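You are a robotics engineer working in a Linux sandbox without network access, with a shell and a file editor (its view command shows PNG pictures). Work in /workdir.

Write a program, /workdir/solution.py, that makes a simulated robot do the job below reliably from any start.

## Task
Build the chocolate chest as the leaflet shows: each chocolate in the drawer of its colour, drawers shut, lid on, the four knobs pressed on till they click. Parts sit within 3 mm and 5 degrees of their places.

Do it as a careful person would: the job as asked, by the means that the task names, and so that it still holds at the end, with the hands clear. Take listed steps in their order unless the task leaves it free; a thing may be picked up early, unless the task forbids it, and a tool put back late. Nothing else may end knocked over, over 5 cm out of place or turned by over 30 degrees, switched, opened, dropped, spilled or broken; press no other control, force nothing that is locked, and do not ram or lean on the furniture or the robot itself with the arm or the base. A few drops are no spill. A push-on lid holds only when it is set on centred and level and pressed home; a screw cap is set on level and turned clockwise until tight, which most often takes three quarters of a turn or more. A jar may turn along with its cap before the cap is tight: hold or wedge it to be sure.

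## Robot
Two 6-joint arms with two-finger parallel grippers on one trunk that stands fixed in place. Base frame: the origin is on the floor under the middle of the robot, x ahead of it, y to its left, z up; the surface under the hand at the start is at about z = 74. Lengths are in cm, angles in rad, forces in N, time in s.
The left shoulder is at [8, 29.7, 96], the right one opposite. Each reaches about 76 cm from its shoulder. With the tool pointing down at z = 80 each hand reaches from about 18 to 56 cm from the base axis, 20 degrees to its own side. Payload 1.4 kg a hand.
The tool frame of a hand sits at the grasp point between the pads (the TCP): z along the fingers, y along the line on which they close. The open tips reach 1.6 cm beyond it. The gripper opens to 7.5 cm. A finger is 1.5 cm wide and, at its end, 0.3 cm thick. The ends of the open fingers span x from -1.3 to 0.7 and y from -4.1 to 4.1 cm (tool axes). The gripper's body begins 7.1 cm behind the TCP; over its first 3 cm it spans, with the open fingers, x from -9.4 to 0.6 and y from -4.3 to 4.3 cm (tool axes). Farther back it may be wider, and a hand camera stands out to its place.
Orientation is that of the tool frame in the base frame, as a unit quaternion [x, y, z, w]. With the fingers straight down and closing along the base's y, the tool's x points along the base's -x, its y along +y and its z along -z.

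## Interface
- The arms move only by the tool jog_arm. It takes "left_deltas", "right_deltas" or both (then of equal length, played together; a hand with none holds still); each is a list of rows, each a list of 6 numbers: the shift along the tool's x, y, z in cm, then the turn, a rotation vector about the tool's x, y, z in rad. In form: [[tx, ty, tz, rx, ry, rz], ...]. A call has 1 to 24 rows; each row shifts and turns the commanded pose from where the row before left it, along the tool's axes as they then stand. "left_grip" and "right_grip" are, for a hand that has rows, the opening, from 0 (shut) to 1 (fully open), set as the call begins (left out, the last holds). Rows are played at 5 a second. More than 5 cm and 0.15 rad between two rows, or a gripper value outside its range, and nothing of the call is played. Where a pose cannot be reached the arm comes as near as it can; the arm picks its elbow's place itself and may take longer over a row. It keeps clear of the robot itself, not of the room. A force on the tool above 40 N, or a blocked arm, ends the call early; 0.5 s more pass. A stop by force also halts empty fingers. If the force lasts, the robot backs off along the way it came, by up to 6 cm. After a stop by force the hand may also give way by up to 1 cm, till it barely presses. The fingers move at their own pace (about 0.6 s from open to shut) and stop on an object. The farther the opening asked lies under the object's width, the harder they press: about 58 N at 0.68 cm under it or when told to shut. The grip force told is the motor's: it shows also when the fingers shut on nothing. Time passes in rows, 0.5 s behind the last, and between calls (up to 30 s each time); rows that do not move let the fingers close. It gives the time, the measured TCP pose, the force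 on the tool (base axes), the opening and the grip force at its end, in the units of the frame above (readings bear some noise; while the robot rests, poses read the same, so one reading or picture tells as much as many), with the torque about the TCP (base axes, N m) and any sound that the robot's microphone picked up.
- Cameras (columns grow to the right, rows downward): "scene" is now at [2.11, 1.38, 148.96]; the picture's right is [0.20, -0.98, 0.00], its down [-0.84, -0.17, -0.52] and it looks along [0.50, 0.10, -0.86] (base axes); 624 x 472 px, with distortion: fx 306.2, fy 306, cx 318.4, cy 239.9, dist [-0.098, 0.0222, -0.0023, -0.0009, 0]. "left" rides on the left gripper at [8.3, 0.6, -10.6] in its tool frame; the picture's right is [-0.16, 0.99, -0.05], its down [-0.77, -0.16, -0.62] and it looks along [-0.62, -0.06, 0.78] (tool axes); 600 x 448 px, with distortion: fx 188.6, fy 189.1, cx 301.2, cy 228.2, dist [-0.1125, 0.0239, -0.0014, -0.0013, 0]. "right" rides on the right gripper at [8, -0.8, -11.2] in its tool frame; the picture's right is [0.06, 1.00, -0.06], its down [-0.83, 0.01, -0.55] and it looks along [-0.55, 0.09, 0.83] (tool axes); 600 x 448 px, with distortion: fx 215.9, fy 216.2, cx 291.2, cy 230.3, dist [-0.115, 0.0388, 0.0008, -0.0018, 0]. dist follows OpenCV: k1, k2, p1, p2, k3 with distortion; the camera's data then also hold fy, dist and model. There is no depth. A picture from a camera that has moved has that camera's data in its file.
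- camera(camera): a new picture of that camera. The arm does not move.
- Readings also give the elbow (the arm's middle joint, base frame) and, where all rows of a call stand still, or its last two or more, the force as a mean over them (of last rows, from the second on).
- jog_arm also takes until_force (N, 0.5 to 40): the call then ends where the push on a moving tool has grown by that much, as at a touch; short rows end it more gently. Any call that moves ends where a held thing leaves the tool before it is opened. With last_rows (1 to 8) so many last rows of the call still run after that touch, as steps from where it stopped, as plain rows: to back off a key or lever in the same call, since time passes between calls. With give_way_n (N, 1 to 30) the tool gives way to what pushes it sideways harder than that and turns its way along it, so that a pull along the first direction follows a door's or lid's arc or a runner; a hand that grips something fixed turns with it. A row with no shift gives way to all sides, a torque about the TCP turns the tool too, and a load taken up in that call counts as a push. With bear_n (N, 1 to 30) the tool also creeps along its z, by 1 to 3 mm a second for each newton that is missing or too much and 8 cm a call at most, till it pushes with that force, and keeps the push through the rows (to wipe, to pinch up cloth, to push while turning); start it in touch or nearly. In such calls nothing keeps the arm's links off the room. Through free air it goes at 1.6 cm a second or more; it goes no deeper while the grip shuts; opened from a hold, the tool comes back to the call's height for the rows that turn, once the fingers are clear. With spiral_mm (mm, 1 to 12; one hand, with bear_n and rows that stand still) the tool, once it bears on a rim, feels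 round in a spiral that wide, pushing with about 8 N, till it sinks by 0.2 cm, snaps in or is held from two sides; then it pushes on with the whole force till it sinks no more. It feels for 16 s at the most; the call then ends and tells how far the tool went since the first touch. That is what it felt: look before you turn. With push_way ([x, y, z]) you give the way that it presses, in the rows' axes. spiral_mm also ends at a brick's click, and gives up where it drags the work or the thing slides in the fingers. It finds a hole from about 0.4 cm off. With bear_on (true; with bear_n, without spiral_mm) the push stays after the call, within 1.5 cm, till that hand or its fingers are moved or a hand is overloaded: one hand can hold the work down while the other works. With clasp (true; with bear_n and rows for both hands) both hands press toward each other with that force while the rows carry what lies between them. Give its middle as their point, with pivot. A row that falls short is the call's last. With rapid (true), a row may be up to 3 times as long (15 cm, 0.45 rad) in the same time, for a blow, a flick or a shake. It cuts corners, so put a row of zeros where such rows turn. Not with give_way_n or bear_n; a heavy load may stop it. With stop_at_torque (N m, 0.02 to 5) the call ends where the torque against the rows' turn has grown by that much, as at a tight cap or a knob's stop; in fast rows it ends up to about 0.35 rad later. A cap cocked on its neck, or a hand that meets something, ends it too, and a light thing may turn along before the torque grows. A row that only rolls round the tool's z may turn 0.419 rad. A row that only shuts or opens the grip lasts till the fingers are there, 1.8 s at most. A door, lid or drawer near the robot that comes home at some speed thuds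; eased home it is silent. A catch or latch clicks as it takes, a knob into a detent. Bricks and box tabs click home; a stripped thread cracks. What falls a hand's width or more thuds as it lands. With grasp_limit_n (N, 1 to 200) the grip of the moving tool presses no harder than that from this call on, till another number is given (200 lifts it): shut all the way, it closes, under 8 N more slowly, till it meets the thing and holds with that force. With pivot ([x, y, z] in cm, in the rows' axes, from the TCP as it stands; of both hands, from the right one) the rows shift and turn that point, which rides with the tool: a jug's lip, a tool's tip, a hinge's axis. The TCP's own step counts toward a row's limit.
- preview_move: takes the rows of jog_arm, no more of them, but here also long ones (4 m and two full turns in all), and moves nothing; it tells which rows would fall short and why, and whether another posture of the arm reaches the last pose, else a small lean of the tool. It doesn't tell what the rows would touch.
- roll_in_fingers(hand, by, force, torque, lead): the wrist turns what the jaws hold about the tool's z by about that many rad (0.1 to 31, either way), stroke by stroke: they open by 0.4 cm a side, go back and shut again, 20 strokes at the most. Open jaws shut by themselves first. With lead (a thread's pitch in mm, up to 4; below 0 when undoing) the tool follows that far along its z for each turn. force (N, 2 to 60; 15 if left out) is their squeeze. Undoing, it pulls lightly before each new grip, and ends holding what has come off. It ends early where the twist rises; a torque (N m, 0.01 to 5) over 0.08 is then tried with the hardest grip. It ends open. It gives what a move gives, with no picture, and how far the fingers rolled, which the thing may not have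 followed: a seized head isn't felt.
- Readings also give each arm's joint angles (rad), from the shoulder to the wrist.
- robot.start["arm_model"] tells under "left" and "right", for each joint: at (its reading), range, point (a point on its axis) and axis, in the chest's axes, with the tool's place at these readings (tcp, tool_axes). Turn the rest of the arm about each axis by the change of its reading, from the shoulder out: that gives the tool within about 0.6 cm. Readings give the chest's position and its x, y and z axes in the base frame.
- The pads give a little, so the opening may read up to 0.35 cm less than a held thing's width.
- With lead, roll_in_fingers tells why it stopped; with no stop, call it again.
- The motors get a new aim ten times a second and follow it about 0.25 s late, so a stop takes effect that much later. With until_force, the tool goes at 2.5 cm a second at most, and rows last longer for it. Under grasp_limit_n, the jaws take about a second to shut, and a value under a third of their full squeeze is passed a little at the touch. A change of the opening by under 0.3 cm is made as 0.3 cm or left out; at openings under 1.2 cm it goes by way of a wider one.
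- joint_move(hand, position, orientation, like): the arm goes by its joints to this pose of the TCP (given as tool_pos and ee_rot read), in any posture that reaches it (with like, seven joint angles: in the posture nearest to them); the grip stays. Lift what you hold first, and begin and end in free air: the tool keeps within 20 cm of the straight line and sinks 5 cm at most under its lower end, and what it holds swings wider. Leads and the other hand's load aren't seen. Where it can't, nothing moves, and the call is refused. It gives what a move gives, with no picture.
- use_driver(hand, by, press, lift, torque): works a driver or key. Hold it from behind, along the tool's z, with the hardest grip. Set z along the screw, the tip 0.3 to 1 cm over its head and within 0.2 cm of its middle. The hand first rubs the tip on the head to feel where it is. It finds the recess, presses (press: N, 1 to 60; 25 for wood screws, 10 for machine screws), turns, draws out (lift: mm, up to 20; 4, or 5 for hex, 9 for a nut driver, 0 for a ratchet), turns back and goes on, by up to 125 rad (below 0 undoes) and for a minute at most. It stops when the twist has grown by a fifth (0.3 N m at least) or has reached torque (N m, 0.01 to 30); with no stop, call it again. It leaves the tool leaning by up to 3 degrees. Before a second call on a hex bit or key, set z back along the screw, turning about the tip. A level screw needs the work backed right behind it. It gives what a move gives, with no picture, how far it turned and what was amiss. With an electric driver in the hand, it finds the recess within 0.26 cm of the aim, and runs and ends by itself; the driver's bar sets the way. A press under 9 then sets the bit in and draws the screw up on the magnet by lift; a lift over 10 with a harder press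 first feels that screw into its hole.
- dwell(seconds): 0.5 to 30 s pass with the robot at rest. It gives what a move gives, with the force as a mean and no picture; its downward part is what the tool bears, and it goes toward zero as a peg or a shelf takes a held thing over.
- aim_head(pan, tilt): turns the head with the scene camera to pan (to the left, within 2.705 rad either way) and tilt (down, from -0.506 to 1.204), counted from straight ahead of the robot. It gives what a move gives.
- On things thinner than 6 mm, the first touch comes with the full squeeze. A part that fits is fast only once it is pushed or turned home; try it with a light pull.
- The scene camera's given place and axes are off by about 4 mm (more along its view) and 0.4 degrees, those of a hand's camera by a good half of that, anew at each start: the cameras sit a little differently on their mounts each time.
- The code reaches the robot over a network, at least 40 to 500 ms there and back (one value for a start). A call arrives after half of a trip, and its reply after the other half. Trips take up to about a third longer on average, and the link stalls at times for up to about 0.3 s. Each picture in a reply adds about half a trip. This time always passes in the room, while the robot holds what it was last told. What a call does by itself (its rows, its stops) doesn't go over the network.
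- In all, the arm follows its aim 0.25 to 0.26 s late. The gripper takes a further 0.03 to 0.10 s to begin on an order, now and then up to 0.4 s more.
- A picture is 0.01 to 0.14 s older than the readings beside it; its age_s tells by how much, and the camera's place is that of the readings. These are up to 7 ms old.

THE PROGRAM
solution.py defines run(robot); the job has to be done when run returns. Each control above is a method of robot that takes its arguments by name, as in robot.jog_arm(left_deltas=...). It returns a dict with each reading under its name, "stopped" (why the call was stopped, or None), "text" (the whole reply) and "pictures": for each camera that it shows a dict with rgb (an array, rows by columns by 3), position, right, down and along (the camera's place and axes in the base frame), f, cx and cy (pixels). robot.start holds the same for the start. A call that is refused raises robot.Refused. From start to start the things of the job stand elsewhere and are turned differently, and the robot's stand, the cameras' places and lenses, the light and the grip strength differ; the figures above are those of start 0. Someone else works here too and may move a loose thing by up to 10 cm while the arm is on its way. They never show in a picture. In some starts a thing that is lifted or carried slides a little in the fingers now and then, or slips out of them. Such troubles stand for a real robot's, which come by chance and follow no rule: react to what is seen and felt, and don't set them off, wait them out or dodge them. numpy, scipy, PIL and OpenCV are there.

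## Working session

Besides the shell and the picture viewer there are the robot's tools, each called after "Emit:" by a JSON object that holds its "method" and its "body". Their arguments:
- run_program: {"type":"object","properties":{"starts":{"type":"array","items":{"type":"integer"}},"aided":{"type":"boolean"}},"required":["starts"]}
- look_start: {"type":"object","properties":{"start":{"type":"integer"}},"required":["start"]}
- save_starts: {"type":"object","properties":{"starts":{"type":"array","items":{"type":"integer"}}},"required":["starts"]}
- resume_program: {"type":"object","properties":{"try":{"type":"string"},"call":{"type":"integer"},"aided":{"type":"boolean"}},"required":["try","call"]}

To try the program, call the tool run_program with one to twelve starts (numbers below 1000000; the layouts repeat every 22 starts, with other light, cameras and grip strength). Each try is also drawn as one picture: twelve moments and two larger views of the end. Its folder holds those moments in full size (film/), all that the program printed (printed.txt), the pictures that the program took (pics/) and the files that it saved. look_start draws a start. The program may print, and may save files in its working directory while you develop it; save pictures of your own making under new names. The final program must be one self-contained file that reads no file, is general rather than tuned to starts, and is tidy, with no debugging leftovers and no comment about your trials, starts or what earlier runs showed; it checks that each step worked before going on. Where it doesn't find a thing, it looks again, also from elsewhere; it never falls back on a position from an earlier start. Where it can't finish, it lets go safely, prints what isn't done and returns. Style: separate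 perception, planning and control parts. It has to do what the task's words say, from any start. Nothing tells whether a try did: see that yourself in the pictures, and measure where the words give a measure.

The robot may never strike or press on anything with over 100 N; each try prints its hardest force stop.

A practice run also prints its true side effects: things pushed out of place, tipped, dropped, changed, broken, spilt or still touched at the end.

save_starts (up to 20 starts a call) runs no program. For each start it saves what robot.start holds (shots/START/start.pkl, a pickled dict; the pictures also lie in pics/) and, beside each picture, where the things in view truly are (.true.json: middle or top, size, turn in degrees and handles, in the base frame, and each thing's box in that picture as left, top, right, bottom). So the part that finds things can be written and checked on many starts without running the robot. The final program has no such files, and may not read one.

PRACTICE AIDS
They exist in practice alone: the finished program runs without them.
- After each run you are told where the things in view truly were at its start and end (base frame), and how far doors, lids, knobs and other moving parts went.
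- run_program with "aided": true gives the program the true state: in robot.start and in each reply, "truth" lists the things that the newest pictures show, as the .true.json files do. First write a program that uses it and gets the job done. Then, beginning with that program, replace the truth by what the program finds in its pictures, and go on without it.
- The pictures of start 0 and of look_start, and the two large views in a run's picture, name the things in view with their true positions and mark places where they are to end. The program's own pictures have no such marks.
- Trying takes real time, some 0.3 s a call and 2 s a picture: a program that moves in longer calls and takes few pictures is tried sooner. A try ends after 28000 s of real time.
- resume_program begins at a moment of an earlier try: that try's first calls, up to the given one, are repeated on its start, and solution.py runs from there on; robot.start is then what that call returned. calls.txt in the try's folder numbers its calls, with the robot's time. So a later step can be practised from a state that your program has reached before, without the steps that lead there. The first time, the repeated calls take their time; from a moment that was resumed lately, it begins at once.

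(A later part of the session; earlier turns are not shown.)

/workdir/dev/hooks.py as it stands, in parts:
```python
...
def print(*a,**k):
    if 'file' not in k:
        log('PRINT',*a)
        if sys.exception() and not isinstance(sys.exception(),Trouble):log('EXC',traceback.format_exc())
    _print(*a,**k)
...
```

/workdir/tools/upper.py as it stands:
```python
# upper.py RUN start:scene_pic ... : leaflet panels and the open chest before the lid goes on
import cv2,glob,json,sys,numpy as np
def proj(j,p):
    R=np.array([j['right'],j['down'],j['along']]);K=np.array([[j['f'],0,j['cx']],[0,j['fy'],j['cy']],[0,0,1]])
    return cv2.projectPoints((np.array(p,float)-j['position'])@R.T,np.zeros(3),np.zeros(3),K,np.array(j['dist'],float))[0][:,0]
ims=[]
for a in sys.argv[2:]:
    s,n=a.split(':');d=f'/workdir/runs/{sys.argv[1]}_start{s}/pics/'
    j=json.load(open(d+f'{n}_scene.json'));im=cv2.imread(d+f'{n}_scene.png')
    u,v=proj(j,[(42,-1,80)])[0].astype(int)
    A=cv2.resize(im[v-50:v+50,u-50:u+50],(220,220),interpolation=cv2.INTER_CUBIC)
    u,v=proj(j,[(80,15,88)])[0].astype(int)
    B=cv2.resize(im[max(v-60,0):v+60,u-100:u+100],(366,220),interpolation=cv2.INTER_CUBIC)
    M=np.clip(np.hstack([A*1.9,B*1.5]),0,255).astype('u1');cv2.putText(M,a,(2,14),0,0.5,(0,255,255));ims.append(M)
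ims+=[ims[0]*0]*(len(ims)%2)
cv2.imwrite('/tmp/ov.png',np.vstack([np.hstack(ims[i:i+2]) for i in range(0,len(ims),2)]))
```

View /tmp/ov.png

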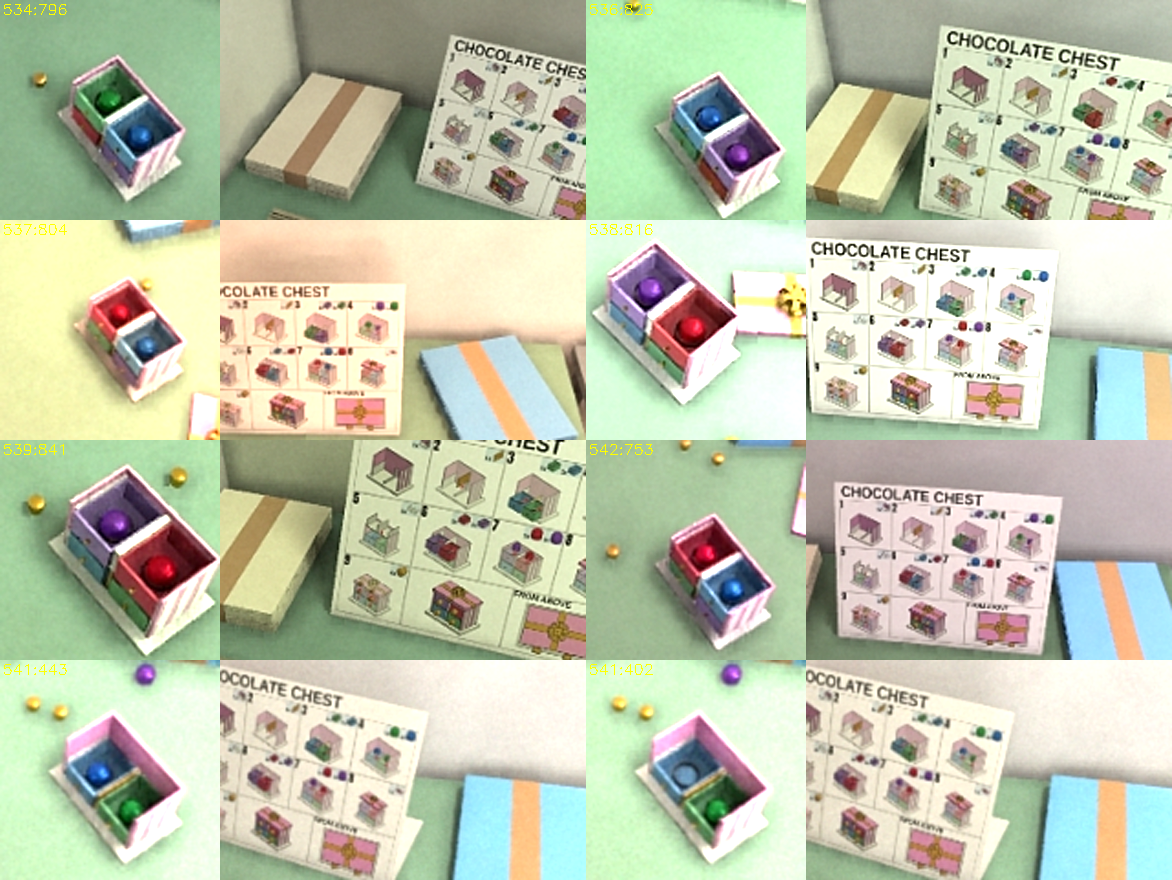

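```bash
cd /workdir && sed -n 2715,2900p solution.py
```

```text
            if view.fits[sought].support < 0.3 or view.fits[sought].fill < 0.7:
                self.belief.lose(part)
        return part.located

    def approach(self, arm, part, grasp):
        """Bring the open jaws round a part; False if it lies otherwise than planned for."""
        belief, planned = self.belief, self.belief.pose(part)

        def target():
            return belief.pose(part) @ tool_in_part(grasp, belief.scale)

        for distance in (7, 2.5):
            q = posture(belief, arm.hand, backed_off(target(), distance), 0.01)
            if q is not None:
                arm.travel(q, opening_for(grasp, belief.scale))
                if not self.is_still_there(arm, part, distance > 5):
                    self.failed_grasps.append((arm.hand, grasp))
                    raise Trouble(f"the {part.name} is not where it was")
                if ((np.array(separation(planned, belief.pose(part))) > (1.5, 0.25)).any()
                        or posture(belief, arm.hand, target(), 0.01) is None):
                    return False
        if separation(arm.tool, target())[0] > 5 or not any(
                arm.trim(target(), tool_gauge(target(), tolerance)) for tolerance in (0.15, 0.35)):
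            self.failed_grasps.append((arm.hand, grasp))
            arm.withdraw()
            raise Trouble(f"the hand does not get to the {part.name}")
        if grasp.press is not None:
            arm.glide([shifted(target(), belief.pose(part)[:3, :3] @ grasp.press)], step=0.2)
        return True

    def pick(self, arm, part, grasp):
        """Shut the jaws that stand round a part, and lift it; till then the grasp counts as failed."""
        belief, giver = self.belief, self.arms.get(part.parent)
        width, seated = grasp.width * belief.scale, isinstance(part.parent, Part)
        up = belief.pose(part)[:3, :3] @ grasp.lean[:, 2] if seated else Z
        self.failed_grasps.append((arm.hand, grasp))
        if is_frail(part, grasp):
            caught = arm.shut_lightly(width)
        else:
            arm.shut(SQUEEZE.get((part.kind, grasp.style), FULL_SQUEEZE))
            caught = arm.gap >= min(width - 0.28, 0.1)
        if not caught or abs(arm.gap + 0.08 - width) > (1.2 if part is self.lid else 0.4):
            arm.open(opening_for(grasp, belief.scale))
            arm.withdraw()
            raise Trouble(f"the fingers have missed the {part.name}")
        part.haunt = (part.parent, part.local) if seated else None
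        self.take_hold(arm, part, grasp)
        if giver:
            giver.open(FULLY_OPEN)
            giver.withdraw(-giver.tool[:3, 2])
        if grasp.style == "peg":
            arm.glide([shifted(arm.tool, belief.pose(part)[:3, :3] @ (0, -8, 0.6))], step=0.5)
        arm.lift(up)
        self.check_hold(arm, part, self.look(arm, part))
        self.failed_grasps.pop()

    def take_hold(self, arm, part, grasp):
        """The pads centre the part and lay its faces flat against them."""
        belief = self.belief
        belief.attach(part, arm.hand)
        belief.loosen(part, (0.06, 0.3, 0.06, 0.08, 0.02, 0.08))
        R = part.local[:3, :3]
        lever, closing = R @ grasp.point * belief.scale, R @ grasp.axes[:, 1]
        J = np.array([[*Y, *np.cross(lever, Y)], [0, 0, 0, *X], [0, 0, 0, *Z]])
        error = np.r_[PAD_MIDDLE - part.local[1, 3] - lever[1], np.cross(closing, Y)[::2]]
        flat = 0.025 if grasp.style in ("round", "ends", "edges") else 0.005
        information = np.diag(np.array([0.04, flat, flat]) ** -2)
        belief.update(belief.columns(part, J), information, information @ error)
        arm.grasp = settled(grasp)

    def check_hold(self, arm, part, view):
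        """The jaws tell little of a thin wall or of a light hold; then the picture decides."""
        width, light = arm.grasp.width * self.belief.scale, is_frail(part, arm.grasp)
        felt = arm.gap > min(0.45 * width, 1.0) and (arm.squeeze > 0.5 or not light)
        seen = (width < 0.25 or light) and not view.denies(part) and self.is_between_fingers(part)
        if not (felt or seen):
            self.belief.lose(part)
            arm.open(opening_for(arm.grasp, self.belief.scale))
            raise Trouble(f"the {part.name} is not in the hand")
        if view.denies(part) and view.fits[part].fill < 0.85 and not track_part(view, part, 1.5):
            raise Trouble(f"the {part.name} has shifted in the hand")
        if part.kind == "drawer" and part.local[1, :3] @ arm.grasp.axes[:, 1] < 0:
            raise Trouble(f"the {part.name} is the wrong way round")
        if not self.is_between_fingers(part):
            raise Trouble(f"the {part.name} is sliding out of the hand")
        if part.kind == "knob" and self.shift_in_hand(arm, part) > 0.55:
            raise Trouble("the knob is off the middle of the pads")

    def shift_in_hand(self, arm, part):
        middle = part.shape.middle * self.belief.scale
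        return norm(apply(tool_in_part(arm.grasp, self.belief.scale) @ part.local, middle) - middle)

    def is_between_fingers(self, part):
        tips = apply(inv(part.local), FINGER_END) / self.belief.scale
        outside = norm(tips - np.clip(tips, part.shape.low, part.shape.high))
        return outside < 0.35 + 0.5 * part.is_round

    def let_go(self, arm, part, parent, local, spare=None, way=None):
        self.belief.put(part, parent, local, (ON_TABLE if parent is None else ANY_WAY) * 0.12)
        part.tumbled = False
        arm.open(max(arm.gap, 0) + (spare or arm.grasp.spare))
        arm.withdraw(way)

    def set_down(self, arm, part, T):
        belief = self.belief
        for height in (2.0, 1.2, 0.6):
            q = posture(belief, arm.hand, shifted(T, Z * height) @ inv(part.local), 0.01)
            if q is not None and arm.travel(q):
                break
        else:
            raise Trouble(f"the {part.name} does not get to its place")
        view = self.look(arm, part)
        if view.denies(part):
            track_part(view, part, 1.5)
        above = shifted(T, Z * 0.4) @ inv(part.local)
        arm.trim(above, gauge(above, apply(T, part.shape.boxes[0]), np.eye(3), (0.3, 0.3, 0.12)))
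        arm.glide([shifted(above, -Z * 0.5)], step=0.3)
        rest = come_to_rest(belief, part, belief.pose(part))
        unsure = part.tumbled and (part.is_round or part.kind == "drawer" and tilt_of(rest) < 0.15)
        self.let_go(arm, part, None, shifted(rest, -Z * belief.table))
        part.tumbled, part.haunt = not lies_upright(belief, part), None
        part.glimpses = [[Guess(1.7, 0, rest, False)]]
        if unsure or self.look(arm, part).denies(part):
            belief.lose(part)
            self.locate(part)

    def ground(self, part):
        zone = work_zone(self.home, self.belief.scale)
        return FreeGround(self.belief, part, self.table, zone[:0] if part is self.carcass else zone)

    def stations(self, part):
        return self.ground(part).stations()

    def put_aside(self, arm):
        """Set a held part down: right below if there is room, else in a free place."""
        belief, part = self.belief, arm.holding()
        room, tool = Room(belief, arm.hand, {part: None}, False), inv(part.local)
        self.use(arm.hand)
        places = [come_to_rest(belief, part, belief.pose(part))] + [T for T, _ in self.stations(part)]
        lost = [belief.pose(gone) for gone in belief.parts if not gone.located]
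        places.sort(key=lambda T: any(norm((T - last)[:2, 3]) < 11 for last in lost))
        for fall, T in itertools.product((0, 0.6, 1.2, 2.5), places):
            q = posture(belief, arm.hand, shifted(T, Z * (fall + 0.6)) @ tool, 0.03)
            if q is not None and room.clearance(q, arm.gap + 2, [(part.shape, part.local)]) > 0.4:
                return self.set_down(arm, part, shifted(T, Z * fall))
        raise Trouble(f"there is no place for the {part.name}")

    def pull_out(self, drawer):
        """Take a drawer out of the chest by its peg; gives the arm."""
        arm = self.use("left")
        if not self.approach(arm, drawer, PEG_GRASP):
            raise Trouble(f"the {drawer.name} has been moved")
        self.pick(arm, drawer, PEG_GRASP)
        return arm

    def empty(self, drawer):
        """The fingers do not get round what lies loose in a drawer, so it is tipped out."""
        belief = self.belief
        if drawer.parent is self.carcass:
            arm = self.pull_out(drawer)
        else:
            arm = self.fetch(drawer, lambda _, g: 0 if (g.style, g.pitch) == ("sides", 42) else None)
        way = plan_tipping(belief, arm.hand, drawer, self.ground(drawer).spots()[:4])
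        if way is None or not (arm.travel(way[0]) and arm.sweep(way[1:])):
            raise Trouble(f"the {drawer.name} cannot be tipped")
        shaken = way[-1] + np.eye(6)[0] * 0.06 * -np.sign(way[-1][4])
        arm.send((arm.steps(way[-1], shaken, 4.5) + arm.steps(shaken, way[-1], 4.5)) * 6)
        for part in belief.family(drawer)[1:]:
            belief.lose(part)
        arm.sweep([q - np.eye(6)[1] * 0.06 for q in way[::-1]])
        self.put_aside(arm)

    def draw_out(self, part):
        """A part that cannot be grasped is looked at anew; if that has been done, it is shifted."""
        stroke = part.tumbled and plan_stroke(self.belief, part)
        if stroke:
            hand, first, last = stroke
            arm, down = self.use(hand), -Z * lies_flat(self.belief, part)
            self.go(arm, shifted(first, Z), 0)
            self.look(arm, part)
            arm.glide([shifted(first, down * 0.8), shifted(last, down * (0.6 + part.local[2, 3]))])
            arm.withdraw(Z)
        self.belief.lose(part)

    def hold_out(self, plate):
        """A plate that lies flat is taken by its edges and held upright for the other hand."""
```

```bash
cd /workdir && ls runs/111_start539/pics | grep png | sort -n | awk -F_ '$1>=460 && $1<=610' | tr '\n' ' '; echo; sed -n 425,560p runs/111_start539/calls.txt | awk '{printf "%s:%s:%s  ", $1,$2,substr($4,1,3)}'; echo; cat tools/pc.py | head -30
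```

```text
465_left.png 469_scene.png 472_right.png 474_right.png 485_right.png 490_right.png 491_right.png 493_right.png 495_right.png 497_right.png 499_right.png 503_right.png 508_right.png 512_scene.png 515_right.png 518_right.png 521_right.png 523_right.png 543_right.png 548_right.png 557_scene.png 560_left.png 563_left.png 566_left.png 568_left.png 575_left.png 580_left.png 581_left.png 586_left.png 588_left.png 590_left.png 592_left.png 595_left.png 600_left.png 604_scene.png 607_left.png 
425:592.0:cam  426:593.2:joi  427:597.4:jog  428:597.5:cam  429:599.0:jog  430:599.1:cam  431:600.6:jog  432:602.2:jog  433:603.7:jog  434:604.7:jog  435:605.6:jog  436:606.4:jog  437:607.4:jog  438:608.5:jog  439:609.3:jog  440:611.0:jog  441:611.1:cam  442:612.1:joi  443:613.6:jog  444:615.3:jog  445:616.9:jog  446:616.9:cam  447:617.2:cam  448:618.5:jog  449:618.6:cam  450:620.1:jog  451:620.2:cam  452:621.8:jog  453:621.9:cam  454:623.1:jog  455:623.1:cam  456:624.4:jog  457:626.0:jog  458:626.0:cam  459:627.1:joi  460:628.6:jog  461:630.2:jog  462:633.2:jog  463:633.2:cam  464:634.2:joi  465:639.7:jog  466:641.2:jog  467:641.2:cam  468:643.4:joi  469:648.1:jog  470:648.2:cam  471:652.5:joi  472:656.5:jog  473:656.5:cam  474:659.2:joi  475:663.8:jog  476:663.9:cam  477:666.7:jog  478:666.8:cam  479:669.7:jog  480:672.2:jog  481:673.0:jog  482:673.9:jog  483:675.2:jog  484:676.1:jog  485:676.9:jog  486:678.2:jog  487:679.1:jog  488:680.1:jog  489:681.4:jog  490:682.3:jog  491:683.3:jog  492:684.5:jog  493:685.5:jog  494:686.5:jog  495:687.2:jog  496:689.0:jog  497:689.0:cam  498:690.0:joi  499:691.5:jog  500:695.0:jog  501:696.8:jog  502:696.8:cam  503:698.3:jog  504:699.5:jog  505:700.4:jog  506:701.8:jog  507:702.5:joi  508:708.0:jog  509:711.1:jog  510:711.2:cam  511:712.1:joi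  512:716.3:jog  513:716.4:cam  514:717.9:joi  515:721.0:jog  516:721.1:cam  517:722.5:joi  518:725.5:jog  519:725.5:cam  520:727.7:jog  521:727.8:cam  522:730.0:jog  523:731.6:jog  524:732.6:jog  525:733.5:jog  526:734.8:jog  527:736.5:jog  528:736.6:cam  529:737.6:joi  530:739.2:jog  531:742.7:jog  532:744.3:jog  533:744.3:cam  534:744.6:cam  535:746.0:jog  536:747.5:jog  537:749.1:jog  538:749.1:cam  539:750.8:jog  540:750.8:cam  541:752.3:jog  542:752.3:cam  543:753.6:jog  544:753.6:cam  545:754.9:jog  546:756.4:jog  547:756.5:cam  548:757.5:joi  549:758.9:jog  550:760.4:jog  551:763.0:jog  552:763.0:cam  553:764.0:joi  554:769.4:jog  555:771.4:jog  556:771.4:cam  557:772.5:joi  558:776.3:jog  559:776.4:cam  560:777.3:jog  
# pc.py RUN_startS zoom x0 y0 w h cols t1 t2 ... : raw hand pictures at robot times (or #index)
import sys,glob,cv2,numpy as np
d='/workdir/runs/'+sys.argv[1];z=float(sys.argv[2]);x,y,w,h,cols=map(int,sys.argv[3:8])
fs=sorted(glob.glob(d+'/pics/*.png')+glob.glob(d+'/pics/*.jpg'),key=lambda f:int(f.split('/')[-1].split('_')[0]))
ims=[]
for a in sys.argv[8:]:
    f=min(fs,key=lambda f:abs(int(f.split('/')[-1].split('_')[0])-int(a)));im=cv2.imread(f)
    if 'scene' not in f:im=im[::-1,::-1]
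    im=cv2.resize(im[y:y+h,x:x+w],None,fx=z,fy=z,interpolation=cv2.INTER_CUBIC if z>1 else cv2.INTER_AREA)
    cv2.putText(im,f.split('/')[-1][:-4],(2,12),0,0.45,(0,255,255));ims.append(im)
H=max(i.shape[0] for i in ims);W=max(i.shape[1] for i in ims);M=np.zeros((-(-len(ims)//cols)*H,cols*W,3),'u1')
for k,i in enumerate(ims): M[k//cols*H:k//cols*H+i.shape[0],k%cols*W:k%cols*W+i.shape[1]]=i
cv2.imwrite('/tmp/ov.png',M)
```

```bash
cd /workdir && ls runs/111_start537/film; python3 - <<'EOF'
import glob,os
out=[]
for s in range(533,543):
    n=sorted((int(os.path.basename(p).split('_')[0]) for p in glob.glob(f'runs/111_start{s}/pics/*_scene.png')))[-1]
    out.append(f'{s}:{n:03d}')
print(' '.join(out))
os.system('python3 tools/upper.py 111 '+' '.join(out))
EOF
```

```text
00_0s.png
01_65s.png
02_142s.png
03_264s.png
04_475s.png
05_618s.png
06_813s.png
07_1030s.png
08_1307s.png
09_1429s.png
10_1633s.png
11_1745s.png
533:888 534:1117 535:939 536:1151 537:1344 538:1266 539:1196 540:959 541:952 542:1038
```

View /tmp/ov.png

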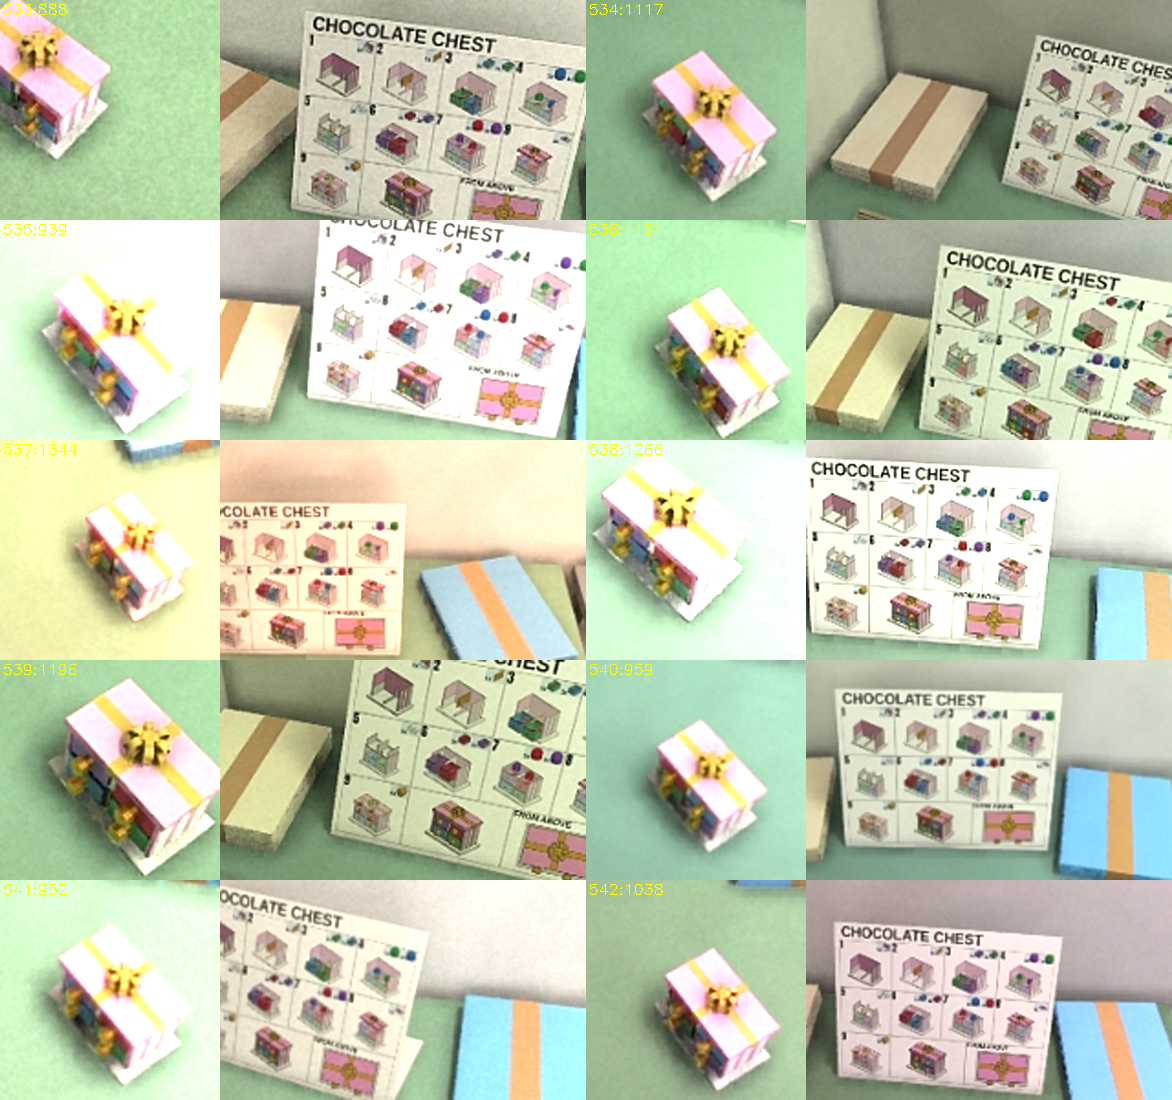

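```bash
cd /workdir && python3 tools/pc.py 111_start539 1.3 190 130 220 200 4 518 521 523 543 548 560 566 568 575 580 590 595
```

```text
(no output)
```

View /tmp/ov.png

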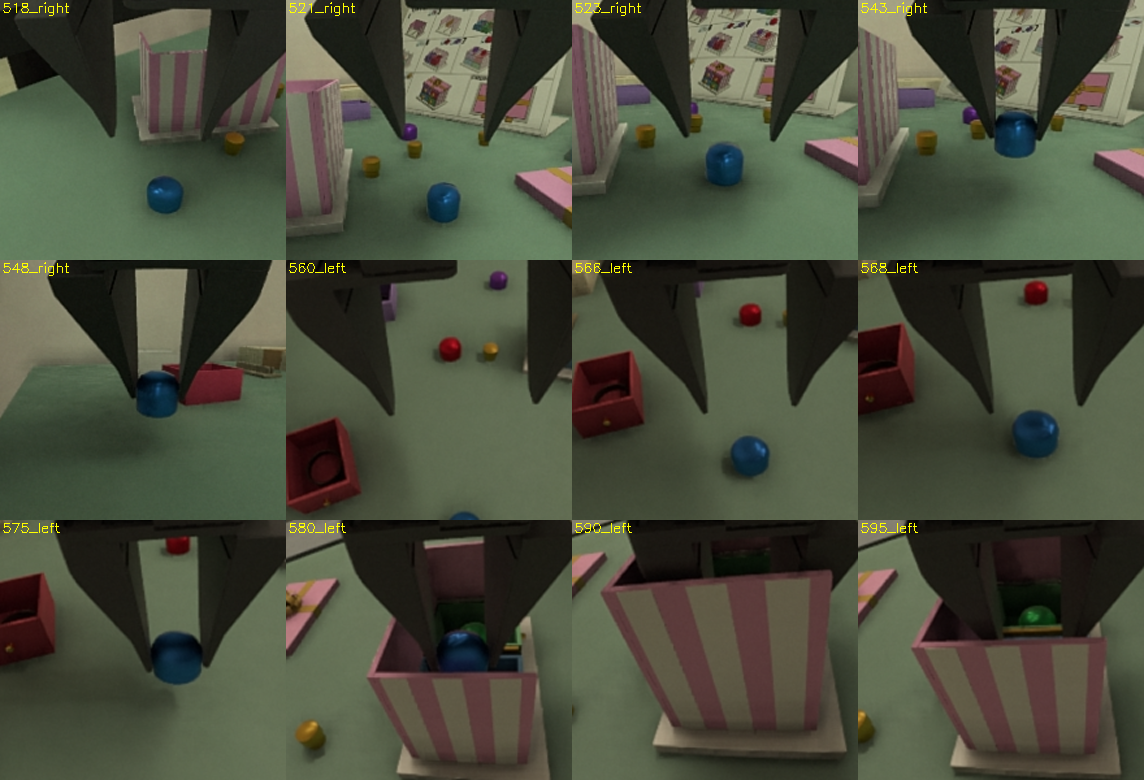

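```bash
cd /workdir && cmp solution.py final_111.py && cat > solution.py <<'EOF'
def run(robot):
    print(robot.start["text"][:900])
EOF
ls -t tools | head -20; ls -t dev src tmp | head -60
```

```text
ends111.py
upper.py
ends110.py
p2c.py
tt.py
pc.py
dr.py
dr.sh
cat.py
sum.py
lint.py
st.py
ov.py
lg.sh
sub.py
build.sh
mont.py
lay.py
crop.py
dev:
x21.py
x20.py
x19.py
hooks.py
x3.py
x18.py
x17.py
x16.py
x15.py
x14.py
x13.py
x12.py
x11.py
lib2.py
aid.py
x10.py
x9.py
x8.py
x7.py
x6.py
x5.py
x4.py
x2.py
x1.py
tsurvey.py
leaf.py
cols2.py
cols.py
replay.py
best.py
fing.py
fine.py
e5.py
armerr.py
ba.py
t2.py
fitlib.py
t1.py
lib.py
pmodels.py
e4.py
base0.py
e3.py
e2.py
kin0.py
e1.py

src:
m_job.py
k_skills.py
j_control.py
l_fitting.py
g_search.py
f_tracker.py
h_planning.py
e_belief.py
i_ways.py
a_geometry.py
c_models.py
```

Emit:
{"method": "resume_program", "body": {"try": "111_start539", "call": 495}}

```text
start 539: the program ran to its end; ended at 687 s after 0 calls; force stops 0; side effects: blue sweet broken; blue sweet is still touched; picture: runs/112_start539/film.png
truly, at the start (base frame, cm): chest carcass middle [39.1, 16.7, 79.4], turned -106.0 degrees; gold divider middle [62.3, 39.9, 77.2], turned -5.0 degrees; white shelf insert middle [44.6, 44.3, 76.7], turned -111.0 degrees; gold bow lid middle [54.8, -27.4, 76.4], turned -129.0 degrees; blue paper drawer middle [57.3, 31.9, 76.4], turned 102.0 degrees; blue foil chocolate middle [36.0, -5.8, 75.9], turned 46.0 degrees; green paper drawer middle [54.6, 19.3, 76.4], turned 92.0 degrees; green foil chocolate middle [44.4, -5.9, 75.9], turned 88.0 degrees; purple paper drawer middle [64.9, 17.9, 76.4], turned -110.0 degrees; purple foil chocolate middle [61.5, -1.2, 75.9], turned 45.0 degrees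; red paper drawer middle [42.2, 29.6, 76.4], turned -92.0 degrees; red foil chocolate middle [51.2, 12.1, 75.9], turned 105.0 degrees; gold drawer knob middle [56.0, -6.9, 75.7], turned -114.0 degrees; gold drawer knob middle [48.5, 7.8, 75.7], turned -151.0 degrees; gold drawer knob middle [49.1, -6.9, 75.7], turned -47.0 degrees; gold drawer knob middle [65.9, -11.7, 75.7], turned -130.0 degrees
truly, at the end (base frame, cm): chest carcass middle [43.0, -3.3, 79.4], turned -130.0 degrees; gold divider middle [43.1, -3.4, 77.4], turned -130.0 degrees; white shelf insert middle [44.6, 44.3, 76.7], turned -111.0 degrees; gold bow lid middle [54.8, -27.4, 76.4], turned -129.0 degrees; blue paper drawer middle [45.0, -0.7, 77.3], turned -130.0 degrees; blue foil chocolate middle [47.9, -16.5, 75.9], turned 46.0 degrees; green paper drawer middle [40.8, -5.6, 77.3], turned -130.0 degrees; green foil chocolate middle [41.2, -5.8, 77.1], turned 98.0 degrees; purple paper drawer middle [64.9, 17.9, 76.4], turned -110.0 degrees; purple foil chocolate middle [61.5, -1.2, 75.9], turned 45.0 degrees; red paper drawer middle [42.2, 29.6, 76.4], turned -92.0 degrees; red foil chocolate middle [51.2, 12.1, 75.9], turned 105.0 degrees; gold drawer knob middle [56.0, -6.9, 75.7], turned -114.0 degrees; gold drawer knob middle [48.5, 7.8, 75.7], turned -151.0 degrees; gold drawer knob middle [49.1, -6.9, 75.7], turned -47.0 degrees; gold drawer knob middle [65.9, -11.7, 75.7], turned -130.0 degrees
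clock: 687.2
left_tool_pos: [18.2, 39.21, 114.58]
left_ee_rot: [-0.291, 0.871, 0.125, 0.375]
left_ft_force: [0.5, -0.5, 0.5]
left_mean force: [0.08, 0.1, 0.3]
left_ft_torque: [0.01, -0.04, -0.01]
left_finger_gap: 7.49
left_grasp_force: 0.0
left_joint angles: [-0.654, -0.745, 0.0, 1.71, 1.363, 1.562, -0.007]
left_elbow: [-6.61, 20.3, 115.38]
right_tool_pos: [47.35, -16.59, 76.78]
right_ee_rot: [-0.243, 0.905, 0.087, 0.338]
right_ft_force: [0.6, -0.4, 0.5]
right_mean force: [0.45, 0.12, 0.21]
right_ft_torque: [0.02, 0.01, 0.0]
right_finger_gap: 2.45
right_grasp_force: 2.0
right_joint angles: [0.274, 0.574, 0.0, 2.171, -0.304, 1.415, -0.194]
right_elbow: [21.69, -25.58, 118.2]
right joints allow a turn about the tool's z of: [2.269, -1.92]
chest position: [-0.0, -0.02, 95.99]
chest axes: [[1.0, 0.0, 0.0], [0.0, 1.0, 0.0], [0.0, 0.0, 1.0]]
head pan, tilt: [0.25, 0.949]
```

```bash
cd /workdir && cp final_111.py solution.py && md5sum solution.py
```

```text
3f7a2be0f5bc44dc9eeb463cd14448a3  solution.py
```

```bash
cd /workdir; ls runs/111_start539/pics | grep png | sort -n | awk -F_ '$1>=50 && $1<=205' | tr '\n' ' '; echo; sed -n 44,175p runs/111_start539/calls.txt | awk '{printf "%s:%.1f:%s ", $1,$2-p,substr($4,1,3); p=$2}'; echo; grep -l "grasp_limit\|shut(" dev/*.py; cat dev/x21.py | head -40; grep -n "chocolate" src/c_models.py src/h_planning.py | head -20; python3 tools/pc.py 111_start539 0.9 190 130 220 200 6 61 71 76 81 94 102 115 121 130 140 150 155 177 185 190 195 205 212
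```

```text
053_scene.png 058_right.png 060_right.png 070_right.png 076_right.png 082_right.png 086_scene.png 090_right.png 092_right.png 106_scene.png 107_scene.png 110_right.png 114_right.png 118_right.png 122_right.png 125_right.png 128_right.png 148_right.png 151_right.png 159_scene.png 162_right.png 166_right.png 169_scene.png 173_right.png 178_right.png 183_right.png 188_right.png 197_right.png 201_scene.png 205_left.png 
44:70.0:joi 45:5.6:jog 46:1.0:jog 47:0.0:cam 48:1.7:jog 49:0.1:cam 50:1.8:jog 51:1.6:jog 52:1.5:jog 53:1.0:jog 54:1.0:jog 55:1.5:jog 56:1.7:jog 57:0.1:cam 58:1.0:joi 59:0.8:jog 60:2.0:jog 61:1.4:jog 62:0.0:cam 63:1.6:jog 64:1.2:jog 65:1.0:jog 66:1.3:jog 67:0.1:cam 68:1.0:joi 69:4.7:jog 70:0.0:cam 71:2.3:joi 72:5.5:jog 73:0.0:cam 74:1.7:jog 75:0.0:cam 76:1.8:jog 77:1.6:jog 78:1.1:jog 79:0.9:jog 80:0.8:jog 81:1.9:jog 82:0.8:joi 83:1.0:jog 84:0.7:joi 85:5.4:jog 86:0.8:jog 87:0.1:cam 88:0.2:cam 89:1.0:joi 90:4.9:jog 91:0.0:cam 92:1.7:joi 93:4.0:jog 94:0.0:cam 95:3.1:joi 96:2.3:jog 97:0.0:cam 98:3.8:joi 99:4.4:jog 100:0.1:cam 101:3.0:joi 102:4.5:jog 103:0.0:cam 104:2.4:jog 105:0.1:cam 106:2.3:jog 107:0.8:jog 108:1.0:jog 109:1.2:jog 110:1.0:jog 111:0.9:jog 112:0.8:jog 113:1.1:jog 114:1.0:jog 115:0.7:jog 116:1.0:jog 117:0.9:jog 118:1.3:jog 119:1.0:jog 120:0.9:jog 121:1.3:jog 122:1.7:jog 123:0.1:cam 124:1.0:joi 125:2.2:jog 126:0.0:cam 127:1.5:jog 128:1.1:jog 129:1.0:jog 130:1.4:jog 131:0.7:joi 132:4.9:jog 133:0.0:cam 134:1.0:joi 135:4.9:jog 136:0.0:cam 137:1.6:joi 138:4.0:jog 139:0.0:cam 140:1.7:joi 141:5.2:jog 142:0.1:cam 143:1.2:joi 144:5.5:jog 145:2.5:jog 146:0.1:cam 147:1.0:jog 148:1.0:jog 149:1.2:jog 150:0.0:cam 151:1.8:jog 152:1.6:jog 153:0.9:jog 154:1.8:jog 155:0.1:cam 156:1.0:joi 157:1.1:jog 158:1.9:jog 159:1.4:jog 160:0.0:cam 161:1.5:jog 162:1.5:jog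 163:1.6:jog 164:1.6:jog 165:1.5:jog 166:1.4:jog 167:1.3:jog 168:0.1:cam 169:1.0:joi 170:5.4:jog 171:0.0:cam 172:1.1:joi 173:5.6:jog 174:0.8:jog 175:0.0:cam 
dev/x16.py
def experiment(job,name):
    job.persist(job.prepare)
    try:
        for n,step in list(enumerate(job.steps))[:4]:
            if n in (2,3):job.doubt_seats();log('DOUBT')
            job.persist(job.fit,step);checkpoint(job,str(n))
        print('PUSHES OK')
        job.belief.lose(job.divider);log('LOSE')
        job.persist(job.fit,job.steps[2])
        print('DONE')
    except Trouble as t:print(t)
    job.clear_hands()
TRIES=3
src/c_models.py:56:    if kind == "chocolate":
src/c_models.py:86:          "chocolate": [rot_x(QUARTER), rot_x(math.pi)],
src/h_planning.py:152:                                   "chocolate": (1.6 * Z, 2.72, 1.8, (0, 10, 20, 30, 42)),
src/h_planning.py:180:    points, width, length = {"chocolate": ([Z], 2.72, 2.27),
```

View /tmp/ov.png

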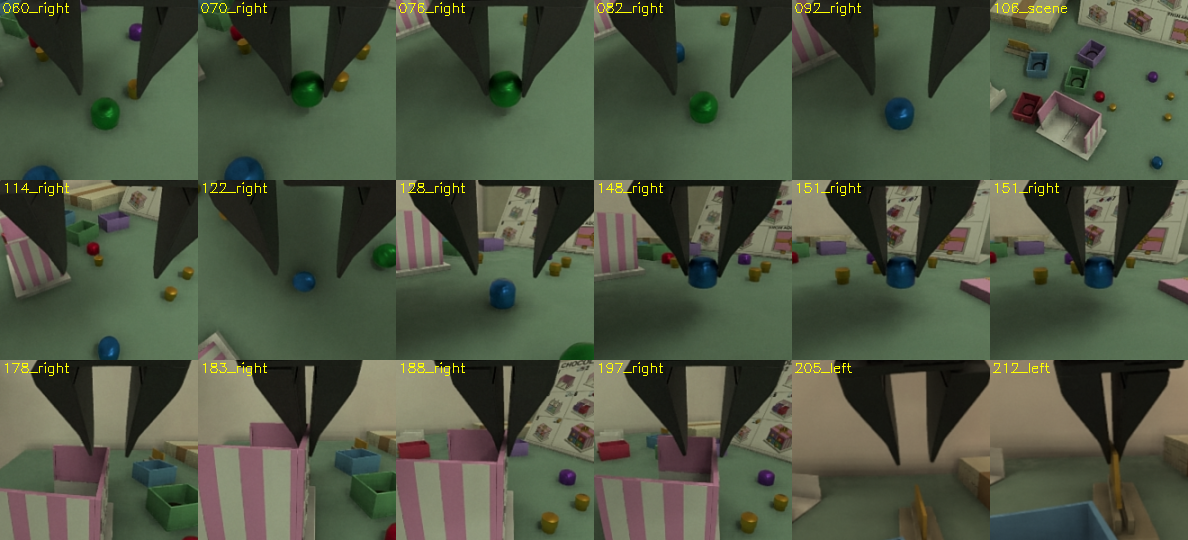

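```bash
cd /workdir && cmp solution.py final_111.py && cat > solution.py <<'EOF'
def run(robot):
    print([l for l in robot.start["text"].splitlines() if not l.startswith(("left","chest"))])
EOF
cat dev/x16.py | head -50; grep -n "" runs/110_start529/calls.txt | head -0
```

```text
def experiment(job,name):
    if name is None:job.persist(job.prepare)
    B=job.belief;job.home=plan_home(B,job.carcass,job.table)
    for (fl,p),lim in zip(job.chocolates.items(),np.roll((6.5,7.8,6.5,7.8),int(os.getcwd().split('start')[-1]))):
        for t in range(3):
            try:
                job.locate(p);hand,g,_=plan_pick(B,p,HANDS,lambda h,g:0.1*g.pitch,[]);arm=job.use(hand);w=g.width*B.scale
                if job.approach(arm,p,g):break
            except Trouble:pass
        o=[]
        for k in range(16):
            arm.glide([arm.tool@pose(Y*.35*(-1)**k)]);arm.shut(float(lim),0);o.append('%d/%.0f'%((w-arm.gap)*100,SPY.last[hand+'_grasp_force']));arm.open(w+1.8-.02*k)
        print(fl,lim,*o[:4],'..',*o[-3:])
        arm.withdraw()
    job.clear_hands()
```

Emit:
{"method": "resume_program", "body": {"try": "111_start539", "call": 79}}

```text
start 539: the program ran to its end; ended at 120 s after 0 calls; force stops 0; side effects: none; picture: runs/113_start539/film.png
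truly, at the start (base frame, cm): chest carcass middle [39.1, 16.7, 79.4], turned -106.0 degrees; gold divider middle [62.3, 39.9, 77.2], turned -5.0 degrees; white shelf insert middle [44.6, 44.3, 76.7], turned -111.0 degrees; gold bow lid middle [54.8, -27.4, 76.4], turned -129.0 degrees; blue paper drawer middle [57.3, 31.9, 76.4], turned 102.0 degrees; blue foil chocolate middle [36.0, -5.8, 75.9], turned 46.0 degrees; green paper drawer middle [54.6, 19.3, 76.4], turned 92.0 degrees; green foil chocolate middle [44.4, -5.9, 75.9], turned 88.0 degrees; purple paper drawer middle [64.9, 17.9, 76.4], turned -110.0 degrees; purple foil chocolate middle [61.5, -1.2, 75.9], turned 45.0 degrees; red paper drawer middle [42.2, 29.6, 76.4], turned -92.0 degrees; red foil chocolate middle [51.2, 12.1, 75.9], turned 105.0 degrees; gold drawer knob middle [56.0, -6.9, 75.7], turned -114.0 degrees; gold drawer knob middle [48.5, 7.8, 75.7], turned -151.0 degrees; gold drawer knob middle [49.1, -6.9, 75.7], turned -47.0 degrees; gold drawer knob middle [65.9, -11.7, 75.7], turned -130.0 degrees
truly, at the end (base frame, cm): chest carcass middle [39.1, 16.7, 79.4], turned -106.0 degrees; gold divider middle [62.3, 39.9, 77.2], turned -5.0 degrees; white shelf insert middle [44.6, 44.3, 76.7], turned -111.0 degrees; gold bow lid middle [54.8, -27.4, 76.4], turned -129.0 degrees; blue paper drawer middle [57.3, 31.9, 76.4], turned 102.0 degrees; blue foil chocolate middle [36.0, -5.8, 75.9], turned 46.0 degrees; green paper drawer middle [54.6, 19.3, 76.4], turned 92.0 degrees; green foil chocolate middle [29.9, -14.3, 75.9], turned 88.0 degrees; purple paper drawer middle [64.9, 17.9, 76.4], turned -110.0 degrees; red paper drawer middle [42.2, 29.6, 76.4], turned -92.0 degrees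; red foil chocolate middle [51.2, 12.1, 75.9], turned 105.0 degrees; gold drawer knob middle [56.0, -6.9, 75.7], turned -114.0 degrees; gold drawer knob middle [48.5, 7.8, 75.7], turned -151.0 degrees; gold drawer knob middle [49.1, -6.9, 75.7], turned -47.0 degrees; gold drawer knob middle [65.9, -11.7, 75.7], turned -130.0 degrees
['clock: 119.6', 'right_tool_pos: [35.78, -5.6, 77.37]', 'right_ee_rot: [-0.264, 0.961, 0.027, 0.075]', 'right_ft_force: [0.1, -0.6, 0.5]', 'right_mean force: [-0.03, -0.11, 0.22]', 'right_ft_torque: [0.02, 0.0, -0.01]', 'right_finger_gap: 3.04', 'right_grasp_force: 0.0', 'right_joint angles: [0.674, 0.679, 0.0, 1.758, 0.546, 1.58, 0.138]', 'right_elbow: [20.49, -18.38, 116.6]', "right joints allow a turn about the tool's z of: [1.92, -2.269]", 'head pan, tilt: [0.25, 0.949]']
```

Emit:
{"method": "resume_program", "body": {"try": "111_start539", "call": 80}}

```text
start 539: the program ran to its end; ended at 120 s after 0 calls; force stops 0; side effects: blue sweet is still touched; picture: runs/114_start539/film.png
truly, at the start (base frame, cm): chest carcass middle [39.1, 16.7, 79.4], turned -106.0 degrees; gold divider middle [62.3, 39.9, 77.2], turned -5.0 degrees; white shelf insert middle [44.6, 44.3, 76.7], turned -111.0 degrees; gold bow lid middle [54.8, -27.4, 76.4], turned -129.0 degrees; blue paper drawer middle [57.3, 31.9, 76.4], turned 102.0 degrees; blue foil chocolate middle [36.0, -5.8, 75.9], turned 46.0 degrees; green paper drawer middle [54.6, 19.3, 76.4], turned 92.0 degrees; green foil chocolate middle [44.4, -5.9, 75.9], turned 88.0 degrees; purple paper drawer middle [64.9, 17.9, 76.4], turned -110.0 degrees; purple foil chocolate middle [61.5, -1.2, 75.9], turned 45.0 degrees; red paper drawer middle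 [42.2, 29.6, 76.4], turned -92.0 degrees; red foil chocolate middle [51.2, 12.1, 75.9], turned 105.0 degrees; gold drawer knob middle [56.0, -6.9, 75.7], turned -114.0 degrees; gold drawer knob middle [48.5, 7.8, 75.7], turned -151.0 degrees; gold drawer knob middle [49.1, -6.9, 75.7], turned -47.0 degrees; gold drawer knob middle [65.9, -11.7, 75.7], turned -130.0 degrees
truly, at the end (base frame, cm): chest carcass middle [39.1, 16.7, 79.4], turned -106.0 degrees; gold divider middle [62.3, 39.9, 77.2], turned -5.0 degrees; white shelf insert middle [44.6, 44.3, 76.7], turned -111.0 degrees; gold bow lid middle [54.8, -27.4, 76.4], turned -129.0 degrees; blue paper drawer middle [57.3, 31.9, 76.4], turned 102.0 degrees; blue foil chocolate middle [36.0, -5.8, 75.9], turned 46.0 degrees; green paper drawer middle [54.6, 19.3, 76.4], turned 92.0 degrees; green foil chocolate middle [29.9, -14.3, 75.9], turned 88.0 degrees; purple paper drawer middle [64.9, 17.9, 76.4], turned -110.0 degrees; red paper drawer middle [42.2, 29.6, 76.4], turned -92.0 degrees; red foil chocolate middle [51.2, 12.1, 75.9], turned 105.0 degrees; gold drawer knob middle [56.0, -6.9, 75.7], turned -114.0 degrees; gold drawer knob middle [48.5, 7.8, 75.7], turned -151.0 degrees; gold drawer knob middle [49.1, -6.9, 75.7], turned -47.0 degrees; gold drawer knob middle [65.9, -11.7, 75.7], turned -130.0 degrees
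['clock: 120.4', 'right_tool_pos: [35.78, -5.6, 77.37]', 'right_ee_rot: [-0.264, 0.961, 0.027, 0.075]', 'right_ft_force: [0.2, -0.7, 0.9]', 'right_mean force: [0.03, -0.2, 0.48]', 'right_ft_torque: [0.03, 0.0, -0.01]', 'right_finger_gap: 2.76', 'right_grasp_force: 4.3', 'right_joint angles: [0.674, 0.679, 0.0, 1.758, 0.546, 1.58, 0.138]', 'right_elbow: [20.49, -18.38, 116.6]', "right joints allow a turn about the tool's z of: [1.92, -2.269]", 'head pan, tilt: [0.25, 0.949]']
```

```bash
cd /workdir && cp final_111.py solution.py && md5sum solution.py
```

```text
3f7a2be0f5bc44dc9eeb463cd14448a3  solution.py
```

```bash
cd /workdir && cmp solution.py final_111.py && cat > tmp/peek.py <<'EOF'
def run(robot):
    print([l for l in robot.start["text"].splitlines() if not l.startswith(("left","chest"))], robot.start["stopped"])
EOF
cp tmp/peek.py solution.py
```

```text
(no output)
```

Emit:
{"method": "resume_program", "body": {"try": "111_start539", "call": 81}}

```text
start 539: the program ran to its end; ended at 122 s after 0 calls; force stops 0; side effects: blue sweet is still touched; picture: runs/115_start539/film.png
truly, at the start (base frame, cm): chest carcass middle [39.1, 16.7, 79.4], turned -106.0 degrees; gold divider middle [62.3, 39.9, 77.2], turned -5.0 degrees; white shelf insert middle [44.6, 44.3, 76.7], turned -111.0 degrees; gold bow lid middle [54.8, -27.4, 76.4], turned -129.0 degrees; blue paper drawer middle [57.3, 31.9, 76.4], turned 102.0 degrees; blue foil chocolate middle [36.0, -5.8, 75.9], turned 46.0 degrees; green paper drawer middle [54.6, 19.3, 76.4], turned 92.0 degrees; green foil chocolate middle [44.4, -5.9, 75.9], turned 88.0 degrees; purple paper drawer middle [64.9, 17.9, 76.4], turned -110.0 degrees; purple foil chocolate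 middle [61.5, -1.2, 75.9], turned 45.0 degrees; red paper drawer middle [42.2, 29.6, 76.4], turned -92.0 degrees; red foil chocolate middle [51.2, 12.1, 75.9], turned 105.0 degrees; gold drawer knob middle [56.0, -6.9, 75.7], turned -114.0 degrees; gold drawer knob middle [48.5, 7.8, 75.7], turned -151.0 degrees; gold drawer knob middle [49.1, -6.9, 75.7], turned -47.0 degrees; gold drawer knob middle [65.9, -11.7, 75.7], turned -130.0 degrees
truly, at the end (base frame, cm): chest carcass middle [39.1, 16.7, 79.4], turned -106.0 degrees; gold divider middle [62.3, 39.9, 77.2], turned -5.0 degrees; white shelf insert middle [44.6, 44.3, 76.7], turned -111.0 degrees; gold bow lid middle [54.8, -27.4, 76.4], turned -129.0 degrees; blue paper drawer middle [57.3, 31.9, 76.4], turned 102.0 degrees; blue foil chocolate middle [35.9, -5.9, 78.3], turned 46.0 degrees; green paper drawer middle [54.6, 19.3, 76.4], turned 92.0 degrees; green foil chocolate middle [29.9, -14.3, 75.9], turned 88.0 degrees; purple paper drawer middle [64.9, 17.9, 76.4], turned -110.0 degrees; red paper drawer middle [42.2, 29.6, 76.4], turned -92.0 degrees; red foil chocolate middle [51.2, 12.1, 75.9], turned 105.0 degrees; gold drawer knob middle [56.0, -6.9, 75.7], turned -114.0 degrees; gold drawer knob middle [48.5, 7.8, 75.7], turned -151.0 degrees; gold drawer knob middle [49.1, -6.9, 75.7], turned -47.0 degrees; gold drawer knob middle [65.9, -11.7, 75.7], turned -130.0 degrees
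['clock: 122.2', 'right_tool_pos: [35.73, -5.76, 79.83]', 'right_ee_rot: [-0.266, 0.961, 0.026, 0.072]', 'right_ft_force: [1.0, -0.6, -0.8]', 'right_ft_torque: [0.02, -0.03, 0.0]', 'right_finger_gap: 2.76', 'right_grasp_force: 4.3', 'right_joint angles: [0.672, 0.627, 0.0, 1.731, 0.632, 1.58, 0.133]', 'right_elbow: [19.7, -19.11, 117.41]', "right joints allow a turn about the tool's z of: [1.92, -2.269]", 'head pan, tilt: [0.25, 0.949]'] None
```

Emit:
{"method": "resume_program", "body": {"try": "111_start539", "call": 86}}

```text
start 539: the program ran to its end; ended at 131 s after 0 calls; force stops 0; side effects: none; picture: runs/116_start539/film.png
truly, at the start (base frame, cm): chest carcass middle [39.1, 16.7, 79.4], turned -106.0 degrees; gold divider middle [62.3, 39.9, 77.2], turned -5.0 degrees; white shelf insert middle [44.6, 44.3, 76.7], turned -111.0 degrees; gold bow lid middle [54.8, -27.4, 76.4], turned -129.0 degrees; blue paper drawer middle [57.3, 31.9, 76.4], turned 102.0 degrees; blue foil chocolate middle [36.0, -5.8, 75.9], turned 46.0 degrees; green paper drawer middle [54.6, 19.3, 76.4], turned 92.0 degrees; green foil chocolate middle [44.4, -5.9, 75.9], turned 88.0 degrees; purple paper drawer middle [64.9, 17.9, 76.4], turned -110.0 degrees; purple foil chocolate middle [61.5, -1.2, 75.9], turned 45.0 degrees; red paper drawer middle [42.2, 29.6, 76.4], turned -92.0 degrees; red foil chocolate middle [51.2, 12.1, 75.9], turned 105.0 degrees; gold drawer knob middle [56.0, -6.9, 75.7], turned -114.0 degrees; gold drawer knob middle [48.5, 7.8, 75.7], turned -151.0 degrees; gold drawer knob middle [49.1, -6.9, 75.7], turned -47.0 degrees; gold drawer knob middle [65.9, -11.7, 75.7], turned -130.0 degrees
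truly, at the end (base frame, cm): chest carcass middle [39.1, 16.7, 79.4], turned -106.0 degrees; gold divider middle [62.3, 39.9, 77.2], turned -5.0 degrees; white shelf insert middle [44.6, 44.3, 76.7], turned -111.0 degrees; gold bow lid middle [54.8, -27.4, 76.4], turned -129.0 degrees; blue paper drawer middle [57.3, 31.9, 76.4], turned 102.0 degrees; blue foil chocolate middle [35.9, -5.9, 75.9], turned 46.0 degrees; green paper drawer middle [54.6, 19.3, 76.4], turned 92.0 degrees; green foil chocolate middle [29.9, -14.3, 75.9], turned 88.0 degrees; purple paper drawer middle [64.9, 17.9, 76.4], turned -110.0 degrees; purple foil chocolate middle [61.5, -1.2, 75.9], turned 45.0 degrees; red paper drawer middle [42.2, 29.6, 76.4], turned -92.0 degrees; red foil chocolate middle [51.2, 12.1, 75.9], turned 105.0 degrees; gold drawer knob middle [56.0, -6.9, 75.7], turned -114.0 degrees; gold drawer knob middle [48.5, 7.8, 75.7], turned -151.0 degrees; gold drawer knob middle [49.1, -6.9, 75.7], turned -47.0 degrees; gold drawer knob middle [65.9, -11.7, 75.7], turned -130.0 degrees
['clock: 130.9', 'right_tool_pos: [18.15, -39.25, 114.17]', 'right_ee_rot: [0.295, 0.872, -0.126, 0.37]', 'right_ft_force: [0.6, 0.0, -0.2]', 'right_mean force: [0.54, 0.57, -0.64]', 'right_ft_torque: [0.01, -0.01, -0.02]', 'right_finger_gap: 3.25', 'right_grasp_force: 0.0', 'right_joint angles: [-0.639, -0.745, 0.0, 1.724, 1.36, 1.585, 0.01]', 'right_elbow: [-6.81, -20.48, 115.4]', "right joints allow a turn about the tool's z of: [1.396, -1.396]", 'head pan, tilt: [0.25, 0.949]'] None
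```

```bash
cd /workdir && cp final_111.py solution.py && md5sum solution.py
```

```text
3f7a2be0f5bc44dc9eeb463cd14448a3  solution.py
```

```bash
cd /workdir && cmp solution.py final_111.py && cp tmp/peek.py solution.py
```

```text
(no output)
```

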